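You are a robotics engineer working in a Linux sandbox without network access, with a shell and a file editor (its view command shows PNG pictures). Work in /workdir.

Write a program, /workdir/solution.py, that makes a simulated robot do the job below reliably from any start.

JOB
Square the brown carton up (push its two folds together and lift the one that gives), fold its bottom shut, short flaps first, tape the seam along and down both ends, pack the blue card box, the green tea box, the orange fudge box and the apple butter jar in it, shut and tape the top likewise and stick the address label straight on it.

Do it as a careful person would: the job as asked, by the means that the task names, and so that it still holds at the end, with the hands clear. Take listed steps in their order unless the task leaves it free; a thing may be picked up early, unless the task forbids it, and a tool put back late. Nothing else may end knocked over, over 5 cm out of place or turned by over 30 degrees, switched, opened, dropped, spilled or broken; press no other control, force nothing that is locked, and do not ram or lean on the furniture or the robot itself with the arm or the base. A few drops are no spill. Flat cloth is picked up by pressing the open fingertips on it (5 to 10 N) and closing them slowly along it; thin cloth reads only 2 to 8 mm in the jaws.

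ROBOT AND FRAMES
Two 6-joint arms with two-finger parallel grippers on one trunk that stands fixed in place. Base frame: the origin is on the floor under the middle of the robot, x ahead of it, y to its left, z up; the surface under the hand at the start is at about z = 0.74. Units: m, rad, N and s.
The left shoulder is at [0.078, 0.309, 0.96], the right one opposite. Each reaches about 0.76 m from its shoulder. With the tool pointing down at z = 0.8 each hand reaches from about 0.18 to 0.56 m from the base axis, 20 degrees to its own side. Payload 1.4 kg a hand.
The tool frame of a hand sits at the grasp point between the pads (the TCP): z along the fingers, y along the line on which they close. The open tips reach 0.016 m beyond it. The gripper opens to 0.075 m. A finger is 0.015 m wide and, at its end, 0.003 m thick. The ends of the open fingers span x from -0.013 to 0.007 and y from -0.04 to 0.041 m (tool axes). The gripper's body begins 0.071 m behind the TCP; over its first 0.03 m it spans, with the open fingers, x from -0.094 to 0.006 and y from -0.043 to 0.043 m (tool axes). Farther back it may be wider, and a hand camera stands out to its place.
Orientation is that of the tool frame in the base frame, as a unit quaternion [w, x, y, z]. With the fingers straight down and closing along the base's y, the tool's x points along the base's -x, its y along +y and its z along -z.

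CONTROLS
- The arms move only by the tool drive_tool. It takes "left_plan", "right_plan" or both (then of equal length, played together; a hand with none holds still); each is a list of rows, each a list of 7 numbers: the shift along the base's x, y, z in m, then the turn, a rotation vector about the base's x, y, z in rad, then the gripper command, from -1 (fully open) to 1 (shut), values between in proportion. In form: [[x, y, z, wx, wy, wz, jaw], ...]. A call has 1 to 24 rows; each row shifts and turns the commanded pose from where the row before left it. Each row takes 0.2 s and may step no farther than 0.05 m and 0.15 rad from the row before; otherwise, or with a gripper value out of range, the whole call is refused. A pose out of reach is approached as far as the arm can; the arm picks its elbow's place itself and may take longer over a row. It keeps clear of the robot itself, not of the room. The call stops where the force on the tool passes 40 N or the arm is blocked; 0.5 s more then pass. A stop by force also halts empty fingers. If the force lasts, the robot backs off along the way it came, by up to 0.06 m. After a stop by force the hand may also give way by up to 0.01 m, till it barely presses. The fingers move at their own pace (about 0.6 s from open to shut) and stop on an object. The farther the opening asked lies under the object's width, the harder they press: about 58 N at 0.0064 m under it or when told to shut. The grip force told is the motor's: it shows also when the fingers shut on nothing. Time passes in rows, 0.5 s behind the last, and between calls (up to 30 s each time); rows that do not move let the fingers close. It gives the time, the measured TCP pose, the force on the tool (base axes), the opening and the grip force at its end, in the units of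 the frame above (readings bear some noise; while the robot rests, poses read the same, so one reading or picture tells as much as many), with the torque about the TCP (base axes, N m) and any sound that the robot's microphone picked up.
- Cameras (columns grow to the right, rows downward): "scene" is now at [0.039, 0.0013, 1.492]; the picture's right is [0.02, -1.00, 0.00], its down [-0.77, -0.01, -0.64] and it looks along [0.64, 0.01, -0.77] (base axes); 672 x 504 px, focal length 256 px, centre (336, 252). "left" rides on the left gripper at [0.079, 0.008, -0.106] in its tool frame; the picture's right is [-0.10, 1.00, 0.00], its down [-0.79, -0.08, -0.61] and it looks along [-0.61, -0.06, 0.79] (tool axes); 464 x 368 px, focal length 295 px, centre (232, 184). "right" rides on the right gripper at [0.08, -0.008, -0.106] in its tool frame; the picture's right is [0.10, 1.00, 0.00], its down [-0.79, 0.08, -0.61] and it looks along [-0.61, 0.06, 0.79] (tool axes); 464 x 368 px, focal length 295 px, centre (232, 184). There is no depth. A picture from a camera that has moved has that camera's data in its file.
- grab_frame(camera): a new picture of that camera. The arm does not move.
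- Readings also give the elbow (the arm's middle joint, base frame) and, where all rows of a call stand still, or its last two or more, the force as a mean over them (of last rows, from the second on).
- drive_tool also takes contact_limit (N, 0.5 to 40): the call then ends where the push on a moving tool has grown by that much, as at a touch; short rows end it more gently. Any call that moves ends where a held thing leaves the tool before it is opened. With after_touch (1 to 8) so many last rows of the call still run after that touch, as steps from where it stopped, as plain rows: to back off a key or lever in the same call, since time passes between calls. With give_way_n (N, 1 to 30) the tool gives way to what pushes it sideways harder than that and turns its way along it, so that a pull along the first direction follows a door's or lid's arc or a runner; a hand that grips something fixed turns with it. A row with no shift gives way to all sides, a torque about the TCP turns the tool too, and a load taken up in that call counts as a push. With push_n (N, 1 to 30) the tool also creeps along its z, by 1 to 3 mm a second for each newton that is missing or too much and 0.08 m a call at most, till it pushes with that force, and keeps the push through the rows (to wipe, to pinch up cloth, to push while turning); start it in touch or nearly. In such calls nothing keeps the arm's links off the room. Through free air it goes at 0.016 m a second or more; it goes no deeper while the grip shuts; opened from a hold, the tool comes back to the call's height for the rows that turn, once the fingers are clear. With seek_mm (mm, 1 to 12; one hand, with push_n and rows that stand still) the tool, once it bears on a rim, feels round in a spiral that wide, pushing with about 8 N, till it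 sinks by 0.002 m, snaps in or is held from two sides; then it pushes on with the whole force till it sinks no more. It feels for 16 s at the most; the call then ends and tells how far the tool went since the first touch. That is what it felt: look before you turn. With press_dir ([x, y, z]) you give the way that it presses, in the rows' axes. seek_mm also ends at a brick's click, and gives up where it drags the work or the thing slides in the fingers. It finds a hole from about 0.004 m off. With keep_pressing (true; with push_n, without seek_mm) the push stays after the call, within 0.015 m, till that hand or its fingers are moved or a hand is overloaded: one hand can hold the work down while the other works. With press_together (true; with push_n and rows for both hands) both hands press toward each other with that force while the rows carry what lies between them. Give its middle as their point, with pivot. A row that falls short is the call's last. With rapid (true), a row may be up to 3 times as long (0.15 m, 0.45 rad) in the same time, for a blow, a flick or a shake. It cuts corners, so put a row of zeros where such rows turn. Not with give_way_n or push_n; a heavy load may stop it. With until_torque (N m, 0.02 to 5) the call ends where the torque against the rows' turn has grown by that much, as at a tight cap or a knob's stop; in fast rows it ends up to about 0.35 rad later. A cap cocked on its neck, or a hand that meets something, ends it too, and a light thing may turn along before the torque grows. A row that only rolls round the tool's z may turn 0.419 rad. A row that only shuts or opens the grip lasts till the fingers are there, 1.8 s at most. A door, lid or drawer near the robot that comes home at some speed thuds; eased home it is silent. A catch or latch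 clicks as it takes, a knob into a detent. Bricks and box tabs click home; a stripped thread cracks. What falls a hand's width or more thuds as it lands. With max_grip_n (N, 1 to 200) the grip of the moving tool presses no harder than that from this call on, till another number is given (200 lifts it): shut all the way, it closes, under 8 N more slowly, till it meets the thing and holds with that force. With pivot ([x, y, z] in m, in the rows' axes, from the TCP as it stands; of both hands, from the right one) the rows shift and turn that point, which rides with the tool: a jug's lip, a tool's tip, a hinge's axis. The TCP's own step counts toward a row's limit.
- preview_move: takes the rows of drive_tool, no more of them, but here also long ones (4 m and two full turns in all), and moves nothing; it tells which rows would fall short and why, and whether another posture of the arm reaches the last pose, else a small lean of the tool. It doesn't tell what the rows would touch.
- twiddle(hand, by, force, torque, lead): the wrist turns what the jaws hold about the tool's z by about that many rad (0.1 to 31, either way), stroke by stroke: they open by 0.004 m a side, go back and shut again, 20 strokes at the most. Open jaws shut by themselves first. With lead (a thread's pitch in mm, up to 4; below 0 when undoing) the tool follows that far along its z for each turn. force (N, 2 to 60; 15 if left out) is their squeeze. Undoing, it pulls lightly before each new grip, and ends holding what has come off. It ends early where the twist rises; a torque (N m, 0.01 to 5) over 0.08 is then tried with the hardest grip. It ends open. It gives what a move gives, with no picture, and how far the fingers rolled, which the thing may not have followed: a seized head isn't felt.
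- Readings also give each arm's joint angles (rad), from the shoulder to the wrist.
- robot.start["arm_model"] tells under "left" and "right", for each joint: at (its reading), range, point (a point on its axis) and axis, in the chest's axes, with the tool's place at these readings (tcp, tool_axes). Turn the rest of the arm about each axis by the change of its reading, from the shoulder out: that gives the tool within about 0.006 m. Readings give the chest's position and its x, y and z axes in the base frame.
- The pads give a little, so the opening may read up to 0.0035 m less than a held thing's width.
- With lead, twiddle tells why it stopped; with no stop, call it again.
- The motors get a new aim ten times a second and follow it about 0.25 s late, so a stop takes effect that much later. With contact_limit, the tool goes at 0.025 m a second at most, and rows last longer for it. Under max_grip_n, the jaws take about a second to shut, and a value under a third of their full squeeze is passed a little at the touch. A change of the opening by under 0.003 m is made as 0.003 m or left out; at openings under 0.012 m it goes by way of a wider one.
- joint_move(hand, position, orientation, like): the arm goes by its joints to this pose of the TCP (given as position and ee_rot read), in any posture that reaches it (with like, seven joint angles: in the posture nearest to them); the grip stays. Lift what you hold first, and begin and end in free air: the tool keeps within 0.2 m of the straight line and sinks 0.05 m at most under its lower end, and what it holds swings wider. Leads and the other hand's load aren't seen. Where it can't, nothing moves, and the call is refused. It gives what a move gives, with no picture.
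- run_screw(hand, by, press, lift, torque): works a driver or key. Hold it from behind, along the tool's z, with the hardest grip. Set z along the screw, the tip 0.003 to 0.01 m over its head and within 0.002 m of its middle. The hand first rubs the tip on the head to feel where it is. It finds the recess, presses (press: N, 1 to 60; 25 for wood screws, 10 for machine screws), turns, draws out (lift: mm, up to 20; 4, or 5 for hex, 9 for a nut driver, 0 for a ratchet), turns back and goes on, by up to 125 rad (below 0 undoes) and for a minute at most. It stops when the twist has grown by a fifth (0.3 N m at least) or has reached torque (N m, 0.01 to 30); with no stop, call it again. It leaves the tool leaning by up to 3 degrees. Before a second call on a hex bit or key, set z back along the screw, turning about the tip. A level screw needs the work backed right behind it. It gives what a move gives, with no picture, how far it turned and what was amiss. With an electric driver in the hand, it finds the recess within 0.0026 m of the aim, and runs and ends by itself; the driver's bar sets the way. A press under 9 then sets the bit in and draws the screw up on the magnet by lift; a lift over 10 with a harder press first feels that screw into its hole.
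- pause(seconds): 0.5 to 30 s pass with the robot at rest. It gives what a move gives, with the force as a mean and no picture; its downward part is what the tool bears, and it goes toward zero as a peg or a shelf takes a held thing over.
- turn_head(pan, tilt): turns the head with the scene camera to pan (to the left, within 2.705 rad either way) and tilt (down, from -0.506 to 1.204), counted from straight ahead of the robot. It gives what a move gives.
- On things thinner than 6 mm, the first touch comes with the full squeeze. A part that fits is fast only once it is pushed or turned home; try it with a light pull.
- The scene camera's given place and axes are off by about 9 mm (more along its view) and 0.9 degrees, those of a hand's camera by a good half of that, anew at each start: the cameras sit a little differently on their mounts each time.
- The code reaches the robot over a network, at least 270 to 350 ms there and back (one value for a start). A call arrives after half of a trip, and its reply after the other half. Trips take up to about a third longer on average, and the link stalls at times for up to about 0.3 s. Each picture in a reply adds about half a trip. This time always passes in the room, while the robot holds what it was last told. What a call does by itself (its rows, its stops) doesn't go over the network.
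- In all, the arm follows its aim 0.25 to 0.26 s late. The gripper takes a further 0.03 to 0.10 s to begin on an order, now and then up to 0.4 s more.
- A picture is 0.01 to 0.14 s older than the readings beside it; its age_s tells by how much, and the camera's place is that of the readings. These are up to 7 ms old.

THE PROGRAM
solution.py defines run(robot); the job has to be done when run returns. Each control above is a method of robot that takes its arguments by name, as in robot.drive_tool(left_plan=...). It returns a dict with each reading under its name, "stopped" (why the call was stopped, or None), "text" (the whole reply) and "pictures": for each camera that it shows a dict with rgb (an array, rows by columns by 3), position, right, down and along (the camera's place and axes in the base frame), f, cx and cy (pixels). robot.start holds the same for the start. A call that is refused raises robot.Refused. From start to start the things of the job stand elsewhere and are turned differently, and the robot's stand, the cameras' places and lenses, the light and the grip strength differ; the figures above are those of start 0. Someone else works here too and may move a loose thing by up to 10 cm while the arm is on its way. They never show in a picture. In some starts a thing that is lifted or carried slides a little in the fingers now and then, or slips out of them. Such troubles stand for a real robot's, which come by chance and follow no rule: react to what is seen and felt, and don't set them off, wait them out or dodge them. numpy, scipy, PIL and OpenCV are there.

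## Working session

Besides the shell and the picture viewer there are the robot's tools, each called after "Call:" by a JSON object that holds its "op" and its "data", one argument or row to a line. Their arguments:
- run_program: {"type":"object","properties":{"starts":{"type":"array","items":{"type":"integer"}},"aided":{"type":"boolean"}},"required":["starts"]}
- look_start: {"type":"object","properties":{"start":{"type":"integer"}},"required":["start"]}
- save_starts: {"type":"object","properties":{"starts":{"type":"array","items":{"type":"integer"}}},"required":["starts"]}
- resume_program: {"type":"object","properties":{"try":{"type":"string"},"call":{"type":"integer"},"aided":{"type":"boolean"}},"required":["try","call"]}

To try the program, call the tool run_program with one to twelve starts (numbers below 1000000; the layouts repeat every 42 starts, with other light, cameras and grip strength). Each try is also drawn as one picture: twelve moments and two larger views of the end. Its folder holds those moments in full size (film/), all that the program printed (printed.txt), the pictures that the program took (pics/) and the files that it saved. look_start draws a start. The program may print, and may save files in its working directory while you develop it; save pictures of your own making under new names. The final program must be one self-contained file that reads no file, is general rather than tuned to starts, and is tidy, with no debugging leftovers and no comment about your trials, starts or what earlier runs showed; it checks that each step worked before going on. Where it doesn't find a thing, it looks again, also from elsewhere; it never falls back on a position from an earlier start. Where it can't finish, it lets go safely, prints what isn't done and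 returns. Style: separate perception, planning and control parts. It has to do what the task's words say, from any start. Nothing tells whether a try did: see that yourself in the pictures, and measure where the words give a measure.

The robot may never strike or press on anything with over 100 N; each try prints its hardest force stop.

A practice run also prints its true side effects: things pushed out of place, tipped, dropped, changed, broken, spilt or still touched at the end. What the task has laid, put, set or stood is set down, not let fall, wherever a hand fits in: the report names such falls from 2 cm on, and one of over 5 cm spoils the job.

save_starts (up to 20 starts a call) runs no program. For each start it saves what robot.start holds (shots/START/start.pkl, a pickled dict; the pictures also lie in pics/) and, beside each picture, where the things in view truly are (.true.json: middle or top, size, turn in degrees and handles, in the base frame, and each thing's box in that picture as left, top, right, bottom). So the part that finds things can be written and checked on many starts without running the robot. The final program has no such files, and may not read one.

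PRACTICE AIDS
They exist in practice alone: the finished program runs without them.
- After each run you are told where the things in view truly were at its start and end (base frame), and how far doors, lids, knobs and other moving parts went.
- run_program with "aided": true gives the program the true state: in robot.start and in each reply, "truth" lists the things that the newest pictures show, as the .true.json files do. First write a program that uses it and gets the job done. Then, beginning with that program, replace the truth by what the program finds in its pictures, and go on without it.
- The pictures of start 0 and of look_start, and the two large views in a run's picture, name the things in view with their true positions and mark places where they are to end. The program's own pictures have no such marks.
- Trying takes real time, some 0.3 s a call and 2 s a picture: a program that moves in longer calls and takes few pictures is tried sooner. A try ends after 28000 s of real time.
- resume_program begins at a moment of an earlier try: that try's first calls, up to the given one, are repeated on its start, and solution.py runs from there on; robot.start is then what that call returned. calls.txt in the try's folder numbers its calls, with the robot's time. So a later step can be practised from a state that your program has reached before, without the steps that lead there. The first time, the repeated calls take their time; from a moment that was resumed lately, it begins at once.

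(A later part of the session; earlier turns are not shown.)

View /workdir/v/a.png

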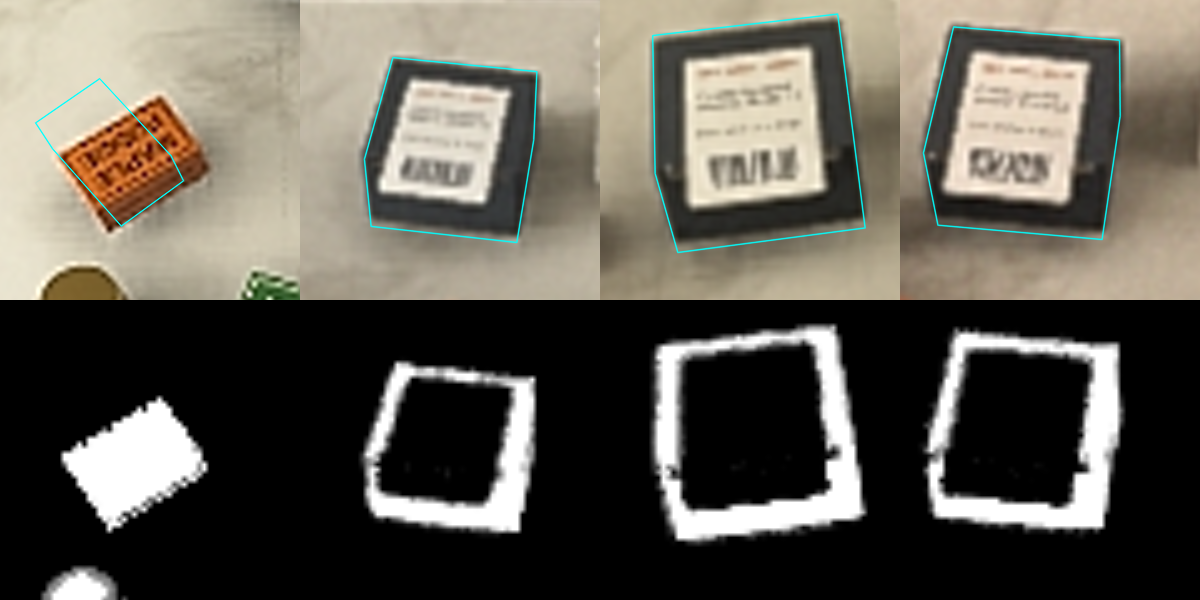

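```bash
cd /workdir && cat > /tmp/ed6.py <<'E'
from ed import *
sub('40',"""        fit = Fit(view, 2 * alike - 1, guesses)
        best = fit.refine(guesses, PLACE)
        inside, around = fit.quality(best)
""","""        best = Fit(view, 2 * alike - 1, guesses).refine(guesses, PLACE)
        inside, around = Fit(view, 2 * alike - 1, [best]).quality(best)
""")
sub('40',"    return best if quality > 0.2 else None\n\n\ndef carton_evidence","    return best if quality > (0.05 if isinstance(thing, Feeder) else 0.2) else None\n\n\ndef carton_evidence")
E
PYTHONPATH=/workdir python /tmp/ed6.py; python build.py e_job.py ORACLE=False TRIES=4; cat > t_surv2.py <<'E'
"""the survey on the parked pictures of runs"""
import core as c, dv, numpy as np, sys
from core import *
qs=[]
for run in sys.argv[1:]:
  for s,L in dv.logs(run):
    e=[e for e in L if e['camera']=='scene' and 'state' in e and np.abs(dv.joints(e,RIGHT)-Arm.PARKED).max()<.15 and np.abs(dv.joints(e,LEFT)-Arm.PARKED).max()<.15][1]
    v,_=dv.view_of(e); eye=Eye(None); eye.view=lambda *a:v; eye.latest=v
    try: S=eye.survey()
    except Setback as x: print(s,x); continue
    q=[]
    for g in (S.feeder,S.gun,*S.goods.values()):
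        tt=true_thing(e['T'],g); a=Fit(v,2*likeness(v,g)-1,[g]).quality(g); q.append(a[0]-2*a[1])
        if tt and (g.apart(tt)>.009): print(s,g.name,diff(g,tt))
    t,_=true_carton(e['T'],S.carton)
    if t and t.apart(S.carton)>.007: print(s,'carton',diff(S.carton,t))
    qs.append(q)
np.set_printoptions(precision=2); print(np.percentile(qs,[0,10,50],axis=0))
E
OMP_NUM_THREADS=1 timeout 550 python t_surv2.py 095 098 100; (OMP_NUM_THREADS=1 python t_places.py > /tmp/places.txt 2>&1 &) ; grep -n "" src/60_scripts.py | sed -n 150,200p
```

```text
42 apple butter jar -8,-5,8
54 label feeder -9,-2,1
54 apple butter jar -9,-3,11
59 apple butter jar -9,-5,12
62 apple butter jar -12,-1,5
62 carton -8,3,1
63 carton -7,2,1
[[0.25 0.41 0.59 0.7  0.52 0.53]
 [0.31 0.73 0.63 0.78 0.58 0.59]
 [0.49 0.79 0.71 0.82 0.67 0.65]]
150:    plan = choose((askew / 55) ** 2 + (88 - last) / 7 + 12 * along,
151:                  phase(0, 0, over=V(0.02, 0.025), back=V(0.06, 0)),
152:                  phase(first * parts, 0, over=gaps / 2 - 0.0015, gap=gaps),
153:                  phase(first, 0, over=0.002, gap=0),
154:                  phase(rising, shares, slack(rising), gap=0),
155:                  phase(last + (90 - last) * parts, 1, slack(last) * (1 - parts) - 0.006 * parts, gap=0),
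156:                  phase(90, 1, over=0.012, back=V(0, 0.045)))
157:    body = tube.frame.child(V(tail, 0, 0)).local(tube.points())
158:    return plan + sweep(room, tipped(np.r_[first / 2, first + (90 - first) * parts], np.r_[0, shares]).place(body[:, None]))
159:
160:
161:def plan_ends(frames, room, rise=0.05):
162:    """Clamp the carton's end walls between the edges of the outer pads and take it through frames."""
163:    plan = Plan()
164:    first, last = (Frame(frames.origin[i], frames.axes[i]) for i in (0, -1))
165:    for arm in ARMS:
166:        inward, lean = choices((35, 28, 42), range(-10, 61, 10))
167:
168:        def phase(frame, out, up=0.0, force=0.0):
169:            return room, Path(arm, vectors(0, arm.side * (Carton.LONG / 2 + 0.0018 + out), up),
170:                              tilted(lean, -arm.side * inward), OPEN, vectors(0, -arm.side * force, 0.13 * force),
171:                              (0, arm.side * OPEN / 2, 0.014)).within(frame)
172:        plan += choose((inward - 35) ** 2 / 100 + (lean / 70) ** 2,
173:                       phase(first, V(0.03, 0.015, 0, 0), V(rise, 0, 0, 0), V(0, 0, 0, 5)),
174:                       phase(frames, 0, 0, 5),
175:                       phase(last, V(0, 0.015, 0.03), V(0, 0, rise)))
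176:        room = room.beside(plan.paths[1])
177:    return plan
178:
179:
180:def plan_tumble(carton, tube, room):
181:    """Lift the carton by its upper near corners, so that it swings over, and lay it on its far wall."""
182:    angles = np.arange(0, 91, 7.5)
183:    shares = ramp(angles, 5, 45)
184:    half = (Carton.WIDE + Carton.CARD) / 2
185:    lift = np.interp(angles, (0, 15, 40, 50, 85, 90), (0, 0.01, 0.01, -0.003, -0.003, 0))
186:    pivots = carton.toward(tube, shares).child(
187:        vectors(half * (1 - shares) - (Carton.WALL / 2 + Carton.FLAP) * shares, 0, lift))
188:    tipped = pivots.child(NIL, Ry(angles))
189:    grips = Frame(tipped.at(0.022 - 2 * half, 0, carton.rim.origin[2] - TABLE_Z - 0.02), pivots.axes)
190:    body = carton.frame.child(V(half, 0, 0)).local(carton.points())
191:    return plan_ends(grips, room) + sweep(room, tipped.place(body[:, None]))
192:
193:
194:def plan_shift(carton, target, room):
195:    """Slide the shut carton along the table."""
196:    frames = carton.toward(target, np.linspace(0, 1, 5))
197:    return (plan_ends(frames.child(V(0, 0, carton.rim.origin[2] - TABLE_Z - 0.025)), room)
198:            + sweep(room, frames.place(carton.frame.local(carton.points())[:, None])))
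199:
200:
```

```bash
cd /workdir && cat > /tmp/ed7.py <<'E'
from ed import *
between('60',"def plan_shift(","def flap_keys","")
sub('65',"""@dataclass
class Places:""",'''XS, YS = np.arange(0.345, 0.53, 0.015), np.arange(-0.25, -0.02, 0.02)


def plan_turning(carton, upright, table, room):
    """A place to lay the half shut carton from which it can be stood upright, and both moves."""
    def turning(tube):
        resting(table, tube.frame.at(-0.131, V(-0.112, 0.112), 0), 0.008)
        return plan_tumble(carton, tube, room) + plan_raising(tube, upright, room)
    return cheapest(around(Carton(0.46, -0.13, 10, shear=90, tail_shut=True), XS, YS, (-10, 0, 10, 20), (0.08, 0.08, 30)),
                    turning, 15)


@dataclass
class Places:''')
between('65',"    def turning(tube):\n        resting(table, tube.frame.at(-0.131, V(-0.112, 0.112), 0), 0.008)\n        return plan_tumble(replace","    def at_bottom","")
sub('65',"    xs, ys = np.arange(0.345, 0.53, 0.015), np.arange(-0.25, -0.02, 0.02)\n","")
between('65',"    lying, turn = cheapest(","    options = around(replace(start","    turn = plan_turning(replace(upturned, **SHUT), upright, table, room)[1]\n")
sub('65',"xs, ys, (34","XS, YS, (34",2)
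sub('65',"    lying: Carton\n","")
sub('65',"upturned, lying, upright, *needed","upturned, upright, *needed")
sub('80',"""        carton, target = self.look(), self.places.lying
""","""        carton = self.look()
        target, _ = plan_turning(carton, self.places.upright, self.scene.table, self.room(carton))
""")
E
sleep 200; cat /tmp/places.txt | cut -c1-170 | head -8; sed -n '/^def cheapest/,/^def is_feasible/p' src/50_planning.py; grep -n "^def flap_keys" src/60_scripts.py;  grep -n "lying" *.py | head; grep -v "^ " runs/098_start59/log.txt | tail -4 | cut -c1-200
```

```text
 0  L746,215 c1 49 -22  -7 | 45 -11  38 | 48 -13  10 | 47 -11  38 stay q2 g2 60 -63  20 clear bL pack BGOA 17s
 1 P L640,204 c2 46 -17   0 | 44 -11  38 | 47 -13  10 | 47 -11  38      g1 q2 55 -61  20 clear aL pack BGOA 15s
 2  L638,263 c3 47 -14  -7 | 44 -11  38 | 47 -13  10 | 47 -11  38 stay q3 g2 58 -58  20 clear  pack BGOA 14s
 3  L680,197 c5 46 -19   0 | 44 -11  38 | 47 -13  10 | 47 -11  38      q5 g2 58 -63  20 clear gLbL pack BgOA 19s
 4  L685,227 c5 45 -15   5 | 44 -11  38 | 47 -13  10 | 47 -11  38      q5 g2 58 -58  20 clear aL pack bGOA 15s
 5  L764,178 c2 46 -17   0 | 44 -11  38 | 47 -13  10 | 47 -11  38      g1 q2 63 -53  30 clear  pack BGOA 14s
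 6 P L638,203  !! {'there is no room to move the thing': 1443, 'the left hand has no room for the move': 72, 'the right hand has no room for the move': 26, "the place is 
 7  L642,242 c2 46 -17   0 | 44 -11  38 | 47 -13  10 | 47 -11  38      g1 q3 58 -58  20 clear aL pack BGOA 14s
def cheapest(options, planner, compare=10):
    """The best option and its plan among the first few, by their own costs, that can be planned."""
    plans, trouble = [], Setback('there is no place for the move')
    for cost, option in sorted(options, key=lambda pair: pair[0]):
        try:
            plans.append((option, planner(option) + Plan(cost=cost)))
        except Setback as setback:
            trouble = setback
        if len(plans) == compare:
            break
    if not plans:
        raise trouble
    return min(plans, key=lambda pair: pair[1].cost)


def is_feasible(planner, *arguments):
201:def flap_keys(outward, rest, angles, lever, along, clear=0.005, force=1.0):
core.py:488:    """The carton, lying on a long wall or standing on one end, with its frame on the table.
core.py:838:    """The best fit in any of the shapes. An open box lies or stands in one outline; lying, it is dark in front."""
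core.py:1353:    """The left hand hooks the upper lead flap of the lying carton, pinches it and stands the carton on its tail."""
core.py:1779:    lying: Carton
core.py:1818:    lying, turn = cheapest(around(Carton(0.46, -0.13, 10, shear=90, tail_shut=True), xs, ys, (-10, 0, 10, 20),
core.py:1825:    return Places(flat, upturned, lying, upright, *needed)
core.py:2527:        """Find the lying carton, however far it has opened."""
core.py:2613:        carton, target = self.look(), self.places.lying
p1.py:12:    return Places(flat, upturned, lying, upright, needed[needed[:, 2] - needed[:, 3] < TABLE_Z + 0.09])
p1.py:14:    return Places(flat, upturned, lying, upright, *needed)
Trying to lay it on its side: there is no room to move the thing.
Trying to lay it on its side: there is no room to move the thing.
Trying to lay it on its side: there is no room to move the thing.
Not done: lay it on its side; stand it upright; pack the blue card box; pack the green tea box; pack the orange fudge box; pack the apple butter jar; fold the top shut; tape the top; stick the label o
```

```bash
cd /workdir && PYTHONPATH=/workdir python /tmp/ed7.py && python build.py e_job.py ORACLE=False TRIES=4; cat > t_tmp.py <<'E'
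import core as c, dv, numpy as np, sys,cv2,time
from core import *
j=dv.check('098_start59','lay it on'); S=j.scene; print(brief(S.carton),brief(S.leaflet),brief(S.feeder),brief(S.gun),brief(j.places.upturned),brief(j.places.upright),brief(j.places.lying))
t0=time.time()
try: t,p=plan_turning(S.carton,j.places.upright,S.table,S.room(S.carton)); print(brief(t),p.cost,time.time()-t0)
except Setback as e: print(e)
for th in S.things(S.carton):
    try: plan_tumble(S.carton,j.places.lying,S.room(S.carton,th)); print('without',th, 'ok')
    except Setback as e: pass
E
OMP_NUM_THREADS=1 timeout 500 python t_tmp.py; cat t_places.py
```

```text
454 -127 48 up s90 [90 90 90 90] 585 -226 -6 505 128 -11 551 -615 23 435 -130 36 up s90 [0 0 0 0] 420 -170 34 up s90 [0 0 0 0] 465 -130 10 ly s90 [0 0 0 0]
the right hand has no reach for the move
without Leaflet(x=np.float64(0.5846304956638612), y=np.float64(-0.2264951446707674), yaw=np.float64(-5.742832785750525)) ok
from core import *
import pickle,time,sys
LAY=pickle.load(open('layouts.pkl','rb'))
def scene(n):
    tb,lf,fd,gun,ct,*G=LAY[n]; ct=Carton(*ct); tb=Table(*tb)
    lf=Leaflet(*lf) if lf else Leaflet(tb.x+.42,tb.y-.02,0)
    gun=Gun(*gun) if gun else Gun(max(tb.x+.36,ct.x+.14),ct.y-.43,0)
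    return Scene(tb,lf,None,Feeder(*fd),gun,ct,{g.name:replace(g,x=x,y=y,yaw=w) for g,(x,y,w) in zip(GOODS,G)})
import core,collections
_cheapest=core.cheapest
def cheapest(options,planner,compare=10):
    C=collections.Counter()
    def p(o):
        try: return planner(o)
        except Setback as e: C[str(e)[:60]]+=1; raise
    try: return _cheapest(options,p,compare)
    except Setback:
        if len(options)>2: raise Setback(str(dict(C)))
        raise
core.cheapest=cheapest
f=lambda t:'%2.0f %3.0f %3.0f'%(t.x*100,t.y*100,t.yaw)
if __name__=='__main__':
  for n in map(int,sys.argv[1:]) if sys.argv[1:] else range(42):
    import os; E=eval(os.environ.get('E','[0]*6')); C=Calibration(); u=np.r_[np.radians(E)/C.ZEROS,0,0,0]
    for a in ARMS: a.errors=C.errors(a,np.r_[[0]*6,u,u])
    S=scene(n); t=time.time(); out='%2d '%n
    try:
        d=min(.64-S.leaflet.x,.036)
        if d>=.01:
            try: plan_leaflet_push(S.leaflet,d,S.room(S.leaflet)); S.leaflet=replace(S.leaflet,x=S.leaflet.x+d); out+='P'
            except Setback as e: out+='[%s]'%e
        out+=' L%3.0f,%3.0f '%(S.leaflet.x*1000,(S.table.x+.65-S.leaflet.x)*1000)
        P=choose_places(S); z=plan_squaring(P.flat,S.room(S.carton,S.gun,*S.goods.values())); out+='c%.0f '%z.cost; out+=' | '.join(f(c) for c in(P.flat,P.upturned,P.lying,P.upright))+(' stay' if P.flat is S.carton else '     ')
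        home=S.gun; c0=S.carton
        try: S.gun=plan_gun_clearing(S,P); out+=' g1' if S.gun is not home else ''
        except Setback: S.carton=P.flat; S.gun=plan_gun_clearing(S,P); out+=' cg1'
        if S.carton is c0 and P.flat is not c0: plan_drag(c0,P.flat,S.room(c0,*S.goods.values()))
        S.carton=P.flat; out+=' q%.0f'%plan_squaring(P.flat,S.room(P.flat,*S.goods.values())).cost
        S.carton=P.upturned
        try: g=plan_gun_parking(S,P.sealing,P.upturned); out+=' g2' if g is not S.gun else ''; S.gun=g; out+=' '+f(g)
        except Setback: out+=' PULL'
        S.carton=c0; out+=' clear '
        for g in sorted(S.goods.values(),key=lambda g:-g.y):
            if in_the_way(g,P.needed) or not is_feasible(plan_fetching,g,S,P.upright): out+='' if in_the_way(g,P.needed) else '*'; S.goods[g.name],pl=plan_clearing(g,S,P.needed,P.upright); out+=g.name[0]+pl.paths[0].arm.name[0].upper()
        S.carton=P.upright; out+=' pack '
        for name in STOWAGE:
            g=S.goods[name]
            try: plan_packing(g,S.carton,S.room(g,S.carton)); out+=name[0]
            except Setback:
                try: plan_passing(g,S)
                except Setback:
                    for o in list(S.goods.values()):
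                        if o is not g and in_the_way(o,stage(S.table)): S.goods[o.name],_=plan_clearing(o,S,stage(S.table),P.upright); out+='(%s)'%o.name[0]
                    plan_passing(g,S)
                out+=name[0].upper()
            del S.goods[name]
    except Setback as e:
        import traceback; out+=' !! %s %s'%(e,[fr.name for fr in traceback.extract_tb(e.__traceback__)][1:3])
    print(out,'%.0fs'%(time.time()-t),flush=True)
```

Call:
{"op": "look_start", "data": {
  "start": 48
}}

```text
time: 0.0
left_position: [0.2691, 0.0467, 0.9578]
left_ee_rot: [0.002, 0.001, 1.0, 0.0]
left_force: [0.6, 0.1, -0.6]
left_wrist_torque: [-0.01, -0.02, 0.02]
left_finger_gap: 0.0751
left_finger_force: 0.1
left_joint angles: [0.785, 0.33, 0.0, 1.527, 1.283, 1.573, 0.785]
left_elbow: [0.1338, 0.2249, 1.21]
right_position: [0.3138, -0.239, 1.0041]
right_ee_rot: [-0.001, 0.001, 1.0, 0.002]
right_force: [0.7, 0.5, -0.4]
right_wrist_torque: [0.02, 0.01, 0.01]
right_finger_gap: 0.0751
right_finger_force: 0.0
right_joint angles: [0.199, 0.126, 0.0, 1.597, 1.421, 1.566, 0.201]
right_elbow: [0.112, -0.289, 1.2221]
chest position: [-0.0001, 0.0, 0.96]
chest axes: [[1.0, 0.0, 0.0], [0.0, 1.0, 0.0], [0.0, 0.0, 1.0]]
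head pan, tilt: [-0.216, 1.138]
pictures: runs/105_start48/pics/000_scene.png, runs/105_start48/pics/000_right.png, runs/105_start48/pics/000_left.png
```

View /workdir/runs/105_start48/pics/000_scene.png

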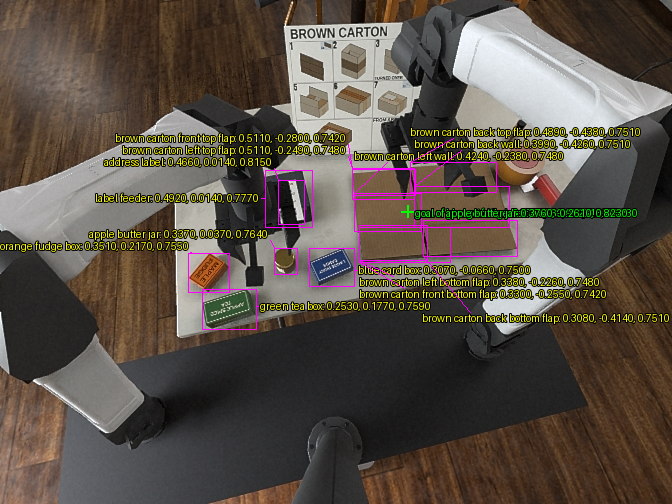

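```bash
cd /workdir && sed -i 's/P.flat,P.upturned,P.lying,P.upright/P.flat,P.upturned,P.upright/' t_places.py; python - <<'E'
import pickle,numpy as np
L=pickle.load(open('layouts.pkl','rb'))
F=sorted((round(L[n][2][1],3),round(L[n][2][0],3),n) for n in range(42)); print(F[:8]); print([np.round(x,3) if x else None for x in L[6]])
E
sed -n 1,75p src/60_scripts.py
```

```text
[(np.float64(-0.066), np.float64(0.667), 13), (np.float64(-0.01), np.float64(0.641), 10), (np.float64(0.003), np.float64(0.606), 41), (np.float64(0.014), np.float64(0.492), 6), (np.float64(0.017), np.float64(0.636), 14), (np.float64(0.034), np.float64(0.738), 0), (np.float64(0.037), np.float64(0.714), 32), (np.float64(0.05), np.float64(0.624), 3)]
[array([ 0.191, -0.301, -0.315]), array([  0.602,  -0.252, -10.324]), array([0.492, 0.014, 0.   ]), array([ 0.571, -0.647,  9.164]), array([ 0.421, -0.267, -8.   ]), array([ 3.07e-01, -6.60e-02,  1.02e+02]), array([ 0.253,  0.177, 96.   ]), array([  0.351,   0.217, 136.   ]), array([ 3.37e-01,  3.70e-02, -1.78e+02])]
# ======================================================================================
# Planning: the moves of each step
# ======================================================================================

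UNKNOWN_ROOM = Room([BASE.box((0.1, -1, 0), (1.2, 1, 0.83)), BASE.box((0.56, -0.6, 0), (1.2, 0.1, 1.02))], [])


def posture(arm, joints):
    return Path(arm, *arm.chain(joints)[:2], spot=NIL)


def showing_postures(arm, view, room):
    """Postures in which the shut fingers' tip is seen, clear of the arm, against a plain ground."""
    random = np.random.default_rng(0)
    tips = random.uniform((0.24, -0.2, 0.86), (0.52, 0.42, 1.0), (12000, 3)) * (1, arm.side, 1) + (0, -0.1, 0)
    turns = Rotation.random(len(tips), random).as_matrix()
    joints, margin = arm.solve(tips - turns @ TIP, turns)
    fine = (margin > 0.15) & (turns[:, 2, 2] < 0) & view.plain()[view.pixels(tips)]
    joints, rays = joints[fine], (view.origin - tips[fine]) / length(view.origin - tips[fine])[:, None]
    centres, radii = arm.balls(joints)
    apart = length(np.cross(centres - tips[fine, None], rays[:, None])) - radii
    return joints[(apart[:, FINGER_BALLS:].min(1) > 0.022) & (room.clearance(arm, joints) > 0.04)]


def plan_retreat(here, room):
    """A short, straight way into the open that comes no nearer to anything."""
    back, up, near, distance = choices((0, 0.5, 1), (0.2, 1), (0, 0.5), (0.06, 0.11, 0.16))
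    ways = vectors(-near, 0, up) - back[..., None] * here.turns[0][:, 2]
    path = here.shifted(ways * (distance * np.linspace(0, 1, 6) / length(ways))[..., None])
    joints, margin = path.joints()
    clear = room.solid().clearance(here.arm, joints, here.gaps[0], here.held)
    costs = (0.04 * distance[:, 0] + 2 * (clear[:, 0] - clear.min(1)) + np.maximum(0.05 - clear[:, -1], 0)
             + 0.002 * np.abs(back - up + near)[:, 0] + np.maximum(0.03 - margin[:, 1:].min(1), 0))
    return path[costs.argmin(), -1:]


def tilted(lean, left=0.0, roll=0.0):
    """Tool axes: straight down, rolled, then tilted to point to the left and away from the robot."""
    return Ry(-lean) @ Rx(left) @ Rz(roll) @ DOWN


def downward(force):
    return vectors(0, 0, -np.asarray(force))


def plan_peek(point, room):
    """The right hand's camera looks steeply down at a point, past the fingers."""
    camera, sight = V(0.08, -0.008, -0.106), V(-0.385, 0.04, 0.922)
    turns = tilted(*choices((-20, 0, 20, 40), (-20, 0, 20), range(-90, 91, 45)))
    return choose(12 * (1 + (turns @ sight)[..., 2]), (room, Path(RIGHT, point, turns, OPEN, spot=camera + 0.34 * sight)))


def plan_leaflet_push(leaflet, distance, room):
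    """The right fingertips push the board back by its middle, low down."""
    target = replace(leaflet, x=leaflet.x + distance)
    lean, = choices((35, 50, 65))
    spot = leaflet.frame.child(NIL, Ry(leaflet.LEAN)).at(0, 0, 0.06)
    path = Path(RIGHT, spot + vectors(V(-0.03, -0.015, distance, distance - 0.03), 0, V(0.04, 0, 0, 0.03)), tilted(lean))
    return (choose(lean / 30, (room.touching(*leaflet.boxes()), path[:, :2]), (room.touching(*target.boxes()), path[:, 2:]))
            + sweep(room, target.points()))


def plan_drag(flat, target, room):
    """Slide the flat carton under a fingertip of each hand or, less exactly, under both of the right one."""
    frames = flat.toward(target, V(0, 0, 0, 0.25, 0.5, 0.75, 1, 1, 1))
    points = frames.place(flat.frame.local(flat.points())[:, None])
    space = room.space(points).min(0)
    if space.min() < min(space[0], space[-1], 0.01) - 0.002:
        raise Setback('there is no room to slide the carton')
    above = V(0.052, 0.008, 0, 0, 0, 0, 0, 0.008, 0.052)
    heights, pressing = 0.008 + above + (above > 0) * Carton.WIDE * sind(flat.shear - 2), above == 0

    def dragging(arms):
        both = len(arms) - 1
        lean, over, roll, x, inward = choices((0, 15, 28), (0, 20 * both), V(-45, 0, 45) * both, (-0.07, -0.01, 0.05),
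```

```bash
cd /workdir; cat /tmp/places.txt | tail -50; pgrep -af t_places; ls runs | tail -5; wc -l src/*.py; tail -5 solution.py
```

```text
 0  L746,215 c1 49 -22  -7 | 45 -11  38 | 48 -13  10 | 47 -11  38 stay q2 g2 60 -63  20 clear bL pack BGOA 17s
 1 P L640,204 c2 46 -17   0 | 44 -11  38 | 47 -13  10 | 47 -11  38      g1 q2 55 -61  20 clear aL pack BGOA 15s
 2  L638,263 c3 47 -14  -7 | 44 -11  38 | 47 -13  10 | 47 -11  38 stay q3 g2 58 -58  20 clear  pack BGOA 14s
 3  L680,197 c5 46 -19   0 | 44 -11  38 | 47 -13  10 | 47 -11  38      q5 g2 58 -63  20 clear gLbL pack BgOA 19s
 4  L685,227 c5 45 -15   5 | 44 -11  38 | 47 -13  10 | 47 -11  38      q5 g2 58 -58  20 clear aL pack bGOA 15s
 5  L764,178 c2 46 -17   0 | 44 -11  38 | 47 -13  10 | 47 -11  38      g1 q2 63 -53  30 clear  pack BGOA 14s
 6 P L638,203  !! {'there is no room to move the thing': 1443, 'the left hand has no room for the move': 72, 'the right hand has no room for the move': 26, "the place is too near the table's edge": 28} ['choose_places', 'cheapest'] 67s
 7  L642,242 c2 46 -17   0 | 44 -11  38 | 47 -13  10 | 47 -11  38      g1 q3 58 -58  20 clear aL pack BGOA 14s
 8 P L640,229 c5 45 -17   0 | 44 -11  38 | 47 -13  10 | 47 -11  38      q5 g2 58 -63  20 clear bLaLgL pack bGOA 15s
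 9 P L640,210 c2 46 -17   0 | 44 -11  38 | 47 -13  10 | 47 -11  38      g1 q2 55 -61  20 clear aL pack BGOA 15s
10  L727,194 c7 47 -27   0 | 44 -11  38 | 45 -13  10 | 47 -13  38 stay q7 g2 58 -66  20 clear gLaLbL pack bGOA 18s
11 P L640,190 c2 46 -17   0 | 44 -11  38 | 47 -13  10 | 47 -11  38      g1 q2 55 -61  20 clear aL pack bGOA 14s
12  L669,234 c3 46 -17   5 | 44 -11  38 | 47 -13  10 | 47 -11  38      q3 g2 58 -66  20 clear gLaLbR pack bGOA 15s
13  L635,270 c9 41 -29  -6 | 44 -11  38 | 45 -13   0 | 47 -13  38 stay q9 g2 58 -66  20 clear gLaLbL pack BGOA 20s
14 P L640,234 c8 44 -19   5 | 44 -11  38 | 47 -13  20 | 48 -13  38      g1 q8 55 -66  20 clear  pack bGOA 19s
15  L730,191 c4 45 -17  -5 | 44 -11  38 | 47 -13  10 | 47 -11  38      q4 g2 60 -61  20 clear bLaL pack bGOA 15s
16  L722,194 c3 45 -15   5 | 44 -11  38 | 47 -13  10 | 47 -13  38      g1 q3 63 -56  30 clear  pack bGOA 14s
17 P L568,256 c9 40 -17  -5 | 42 -13  34 | 47 -13  10 | 42  -9  34      q9 g2 55 -63  20 clear  pack BGOA 28s
18  L755,215 c2 49 -19   0 | 45 -13  34 | 48 -15  10 | 47 -15  34      q2 g2 58 -66  20 clear oLgLbLaL pack BGOA 18s
19  L677,191 c2 45 -17   3 | 44 -11  38 | 47 -13  10 | 47 -11  38 stay g1 q2 58 -63  20 clear aL pack BGOA 14s
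20  L761,169 c2 46 -17   0 | 44 -11  38 | 47 -13  10 | 47 -13  38      g1 q2 60 -63  20 clear bLaR pack BGOA 13s
21 P L640,194 c2 46 -17   0 | 44 -11  38 | 47 -13  10 | 47 -11  38      g1 q2 50 -63  20 clear aLbL pack BGOa 15s
22 P L640,180 c2 46 -17   0 | 44 -11  38 | 47 -13  10 | 47 -11  38      g1 q3 60 -53  30 clear  pack BGOA 13s
23  L677,190 c5 48 -19   0 | 44 -11  38 | 47 -15   0 | 47 -13  38      q5 g2 53 -71  10 clear gLoLbL pack BgOA 16s
24  L656,208 c4 45 -17  -5 | 44 -11  38 | 47 -13  10 | 47 -13  38      q4 g2 58 -63  20 clear aL pack bgOA 15s
25 P L631,196 c3 45 -17   0 | 44 -11  38 | 47 -13  10 | 47 -11  38      g1 q3 58 -53  30 clear  pack bGOA 15s
26  L789,183 c2 49 -19   0 | 45 -11  38 | 48 -13  10 | 47 -15  34      q2 g2 60 -63  20 clear gLaR pack BGOA 18s
27 P L622,207 c3 45 -17   0 | 44 -11  38 | 47 -13  10 | 47 -11  38      g1 q3 55 -58  30 clear oL pack BGoa 13s
28  L671,207 c3 45 -17   0 | 44 -11  38 | 47 -13  10 | 47 -11  38      g1 q3 60 -53  30 clear aL pack bGOA 13s
100_start74
100_start75
100_start76
100_start77
105_start48
   151 src/10_geometry.py
   145 src/20_robot.py
   268 src/30_things.py
   420 src/40_perception.py
   244 src/50_planning.py
   501 src/60_scripts.py
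   165 src/65_places.py
   234 src/70_control.py
   121 src/75_eye.py
   658 src/80_job.py
    70 src/hook.py
  2977 total
    except Exception: print(traceback.format_exc()[-900:])
    ROBOT.save()

ORACLE=False
TRIES=4
```

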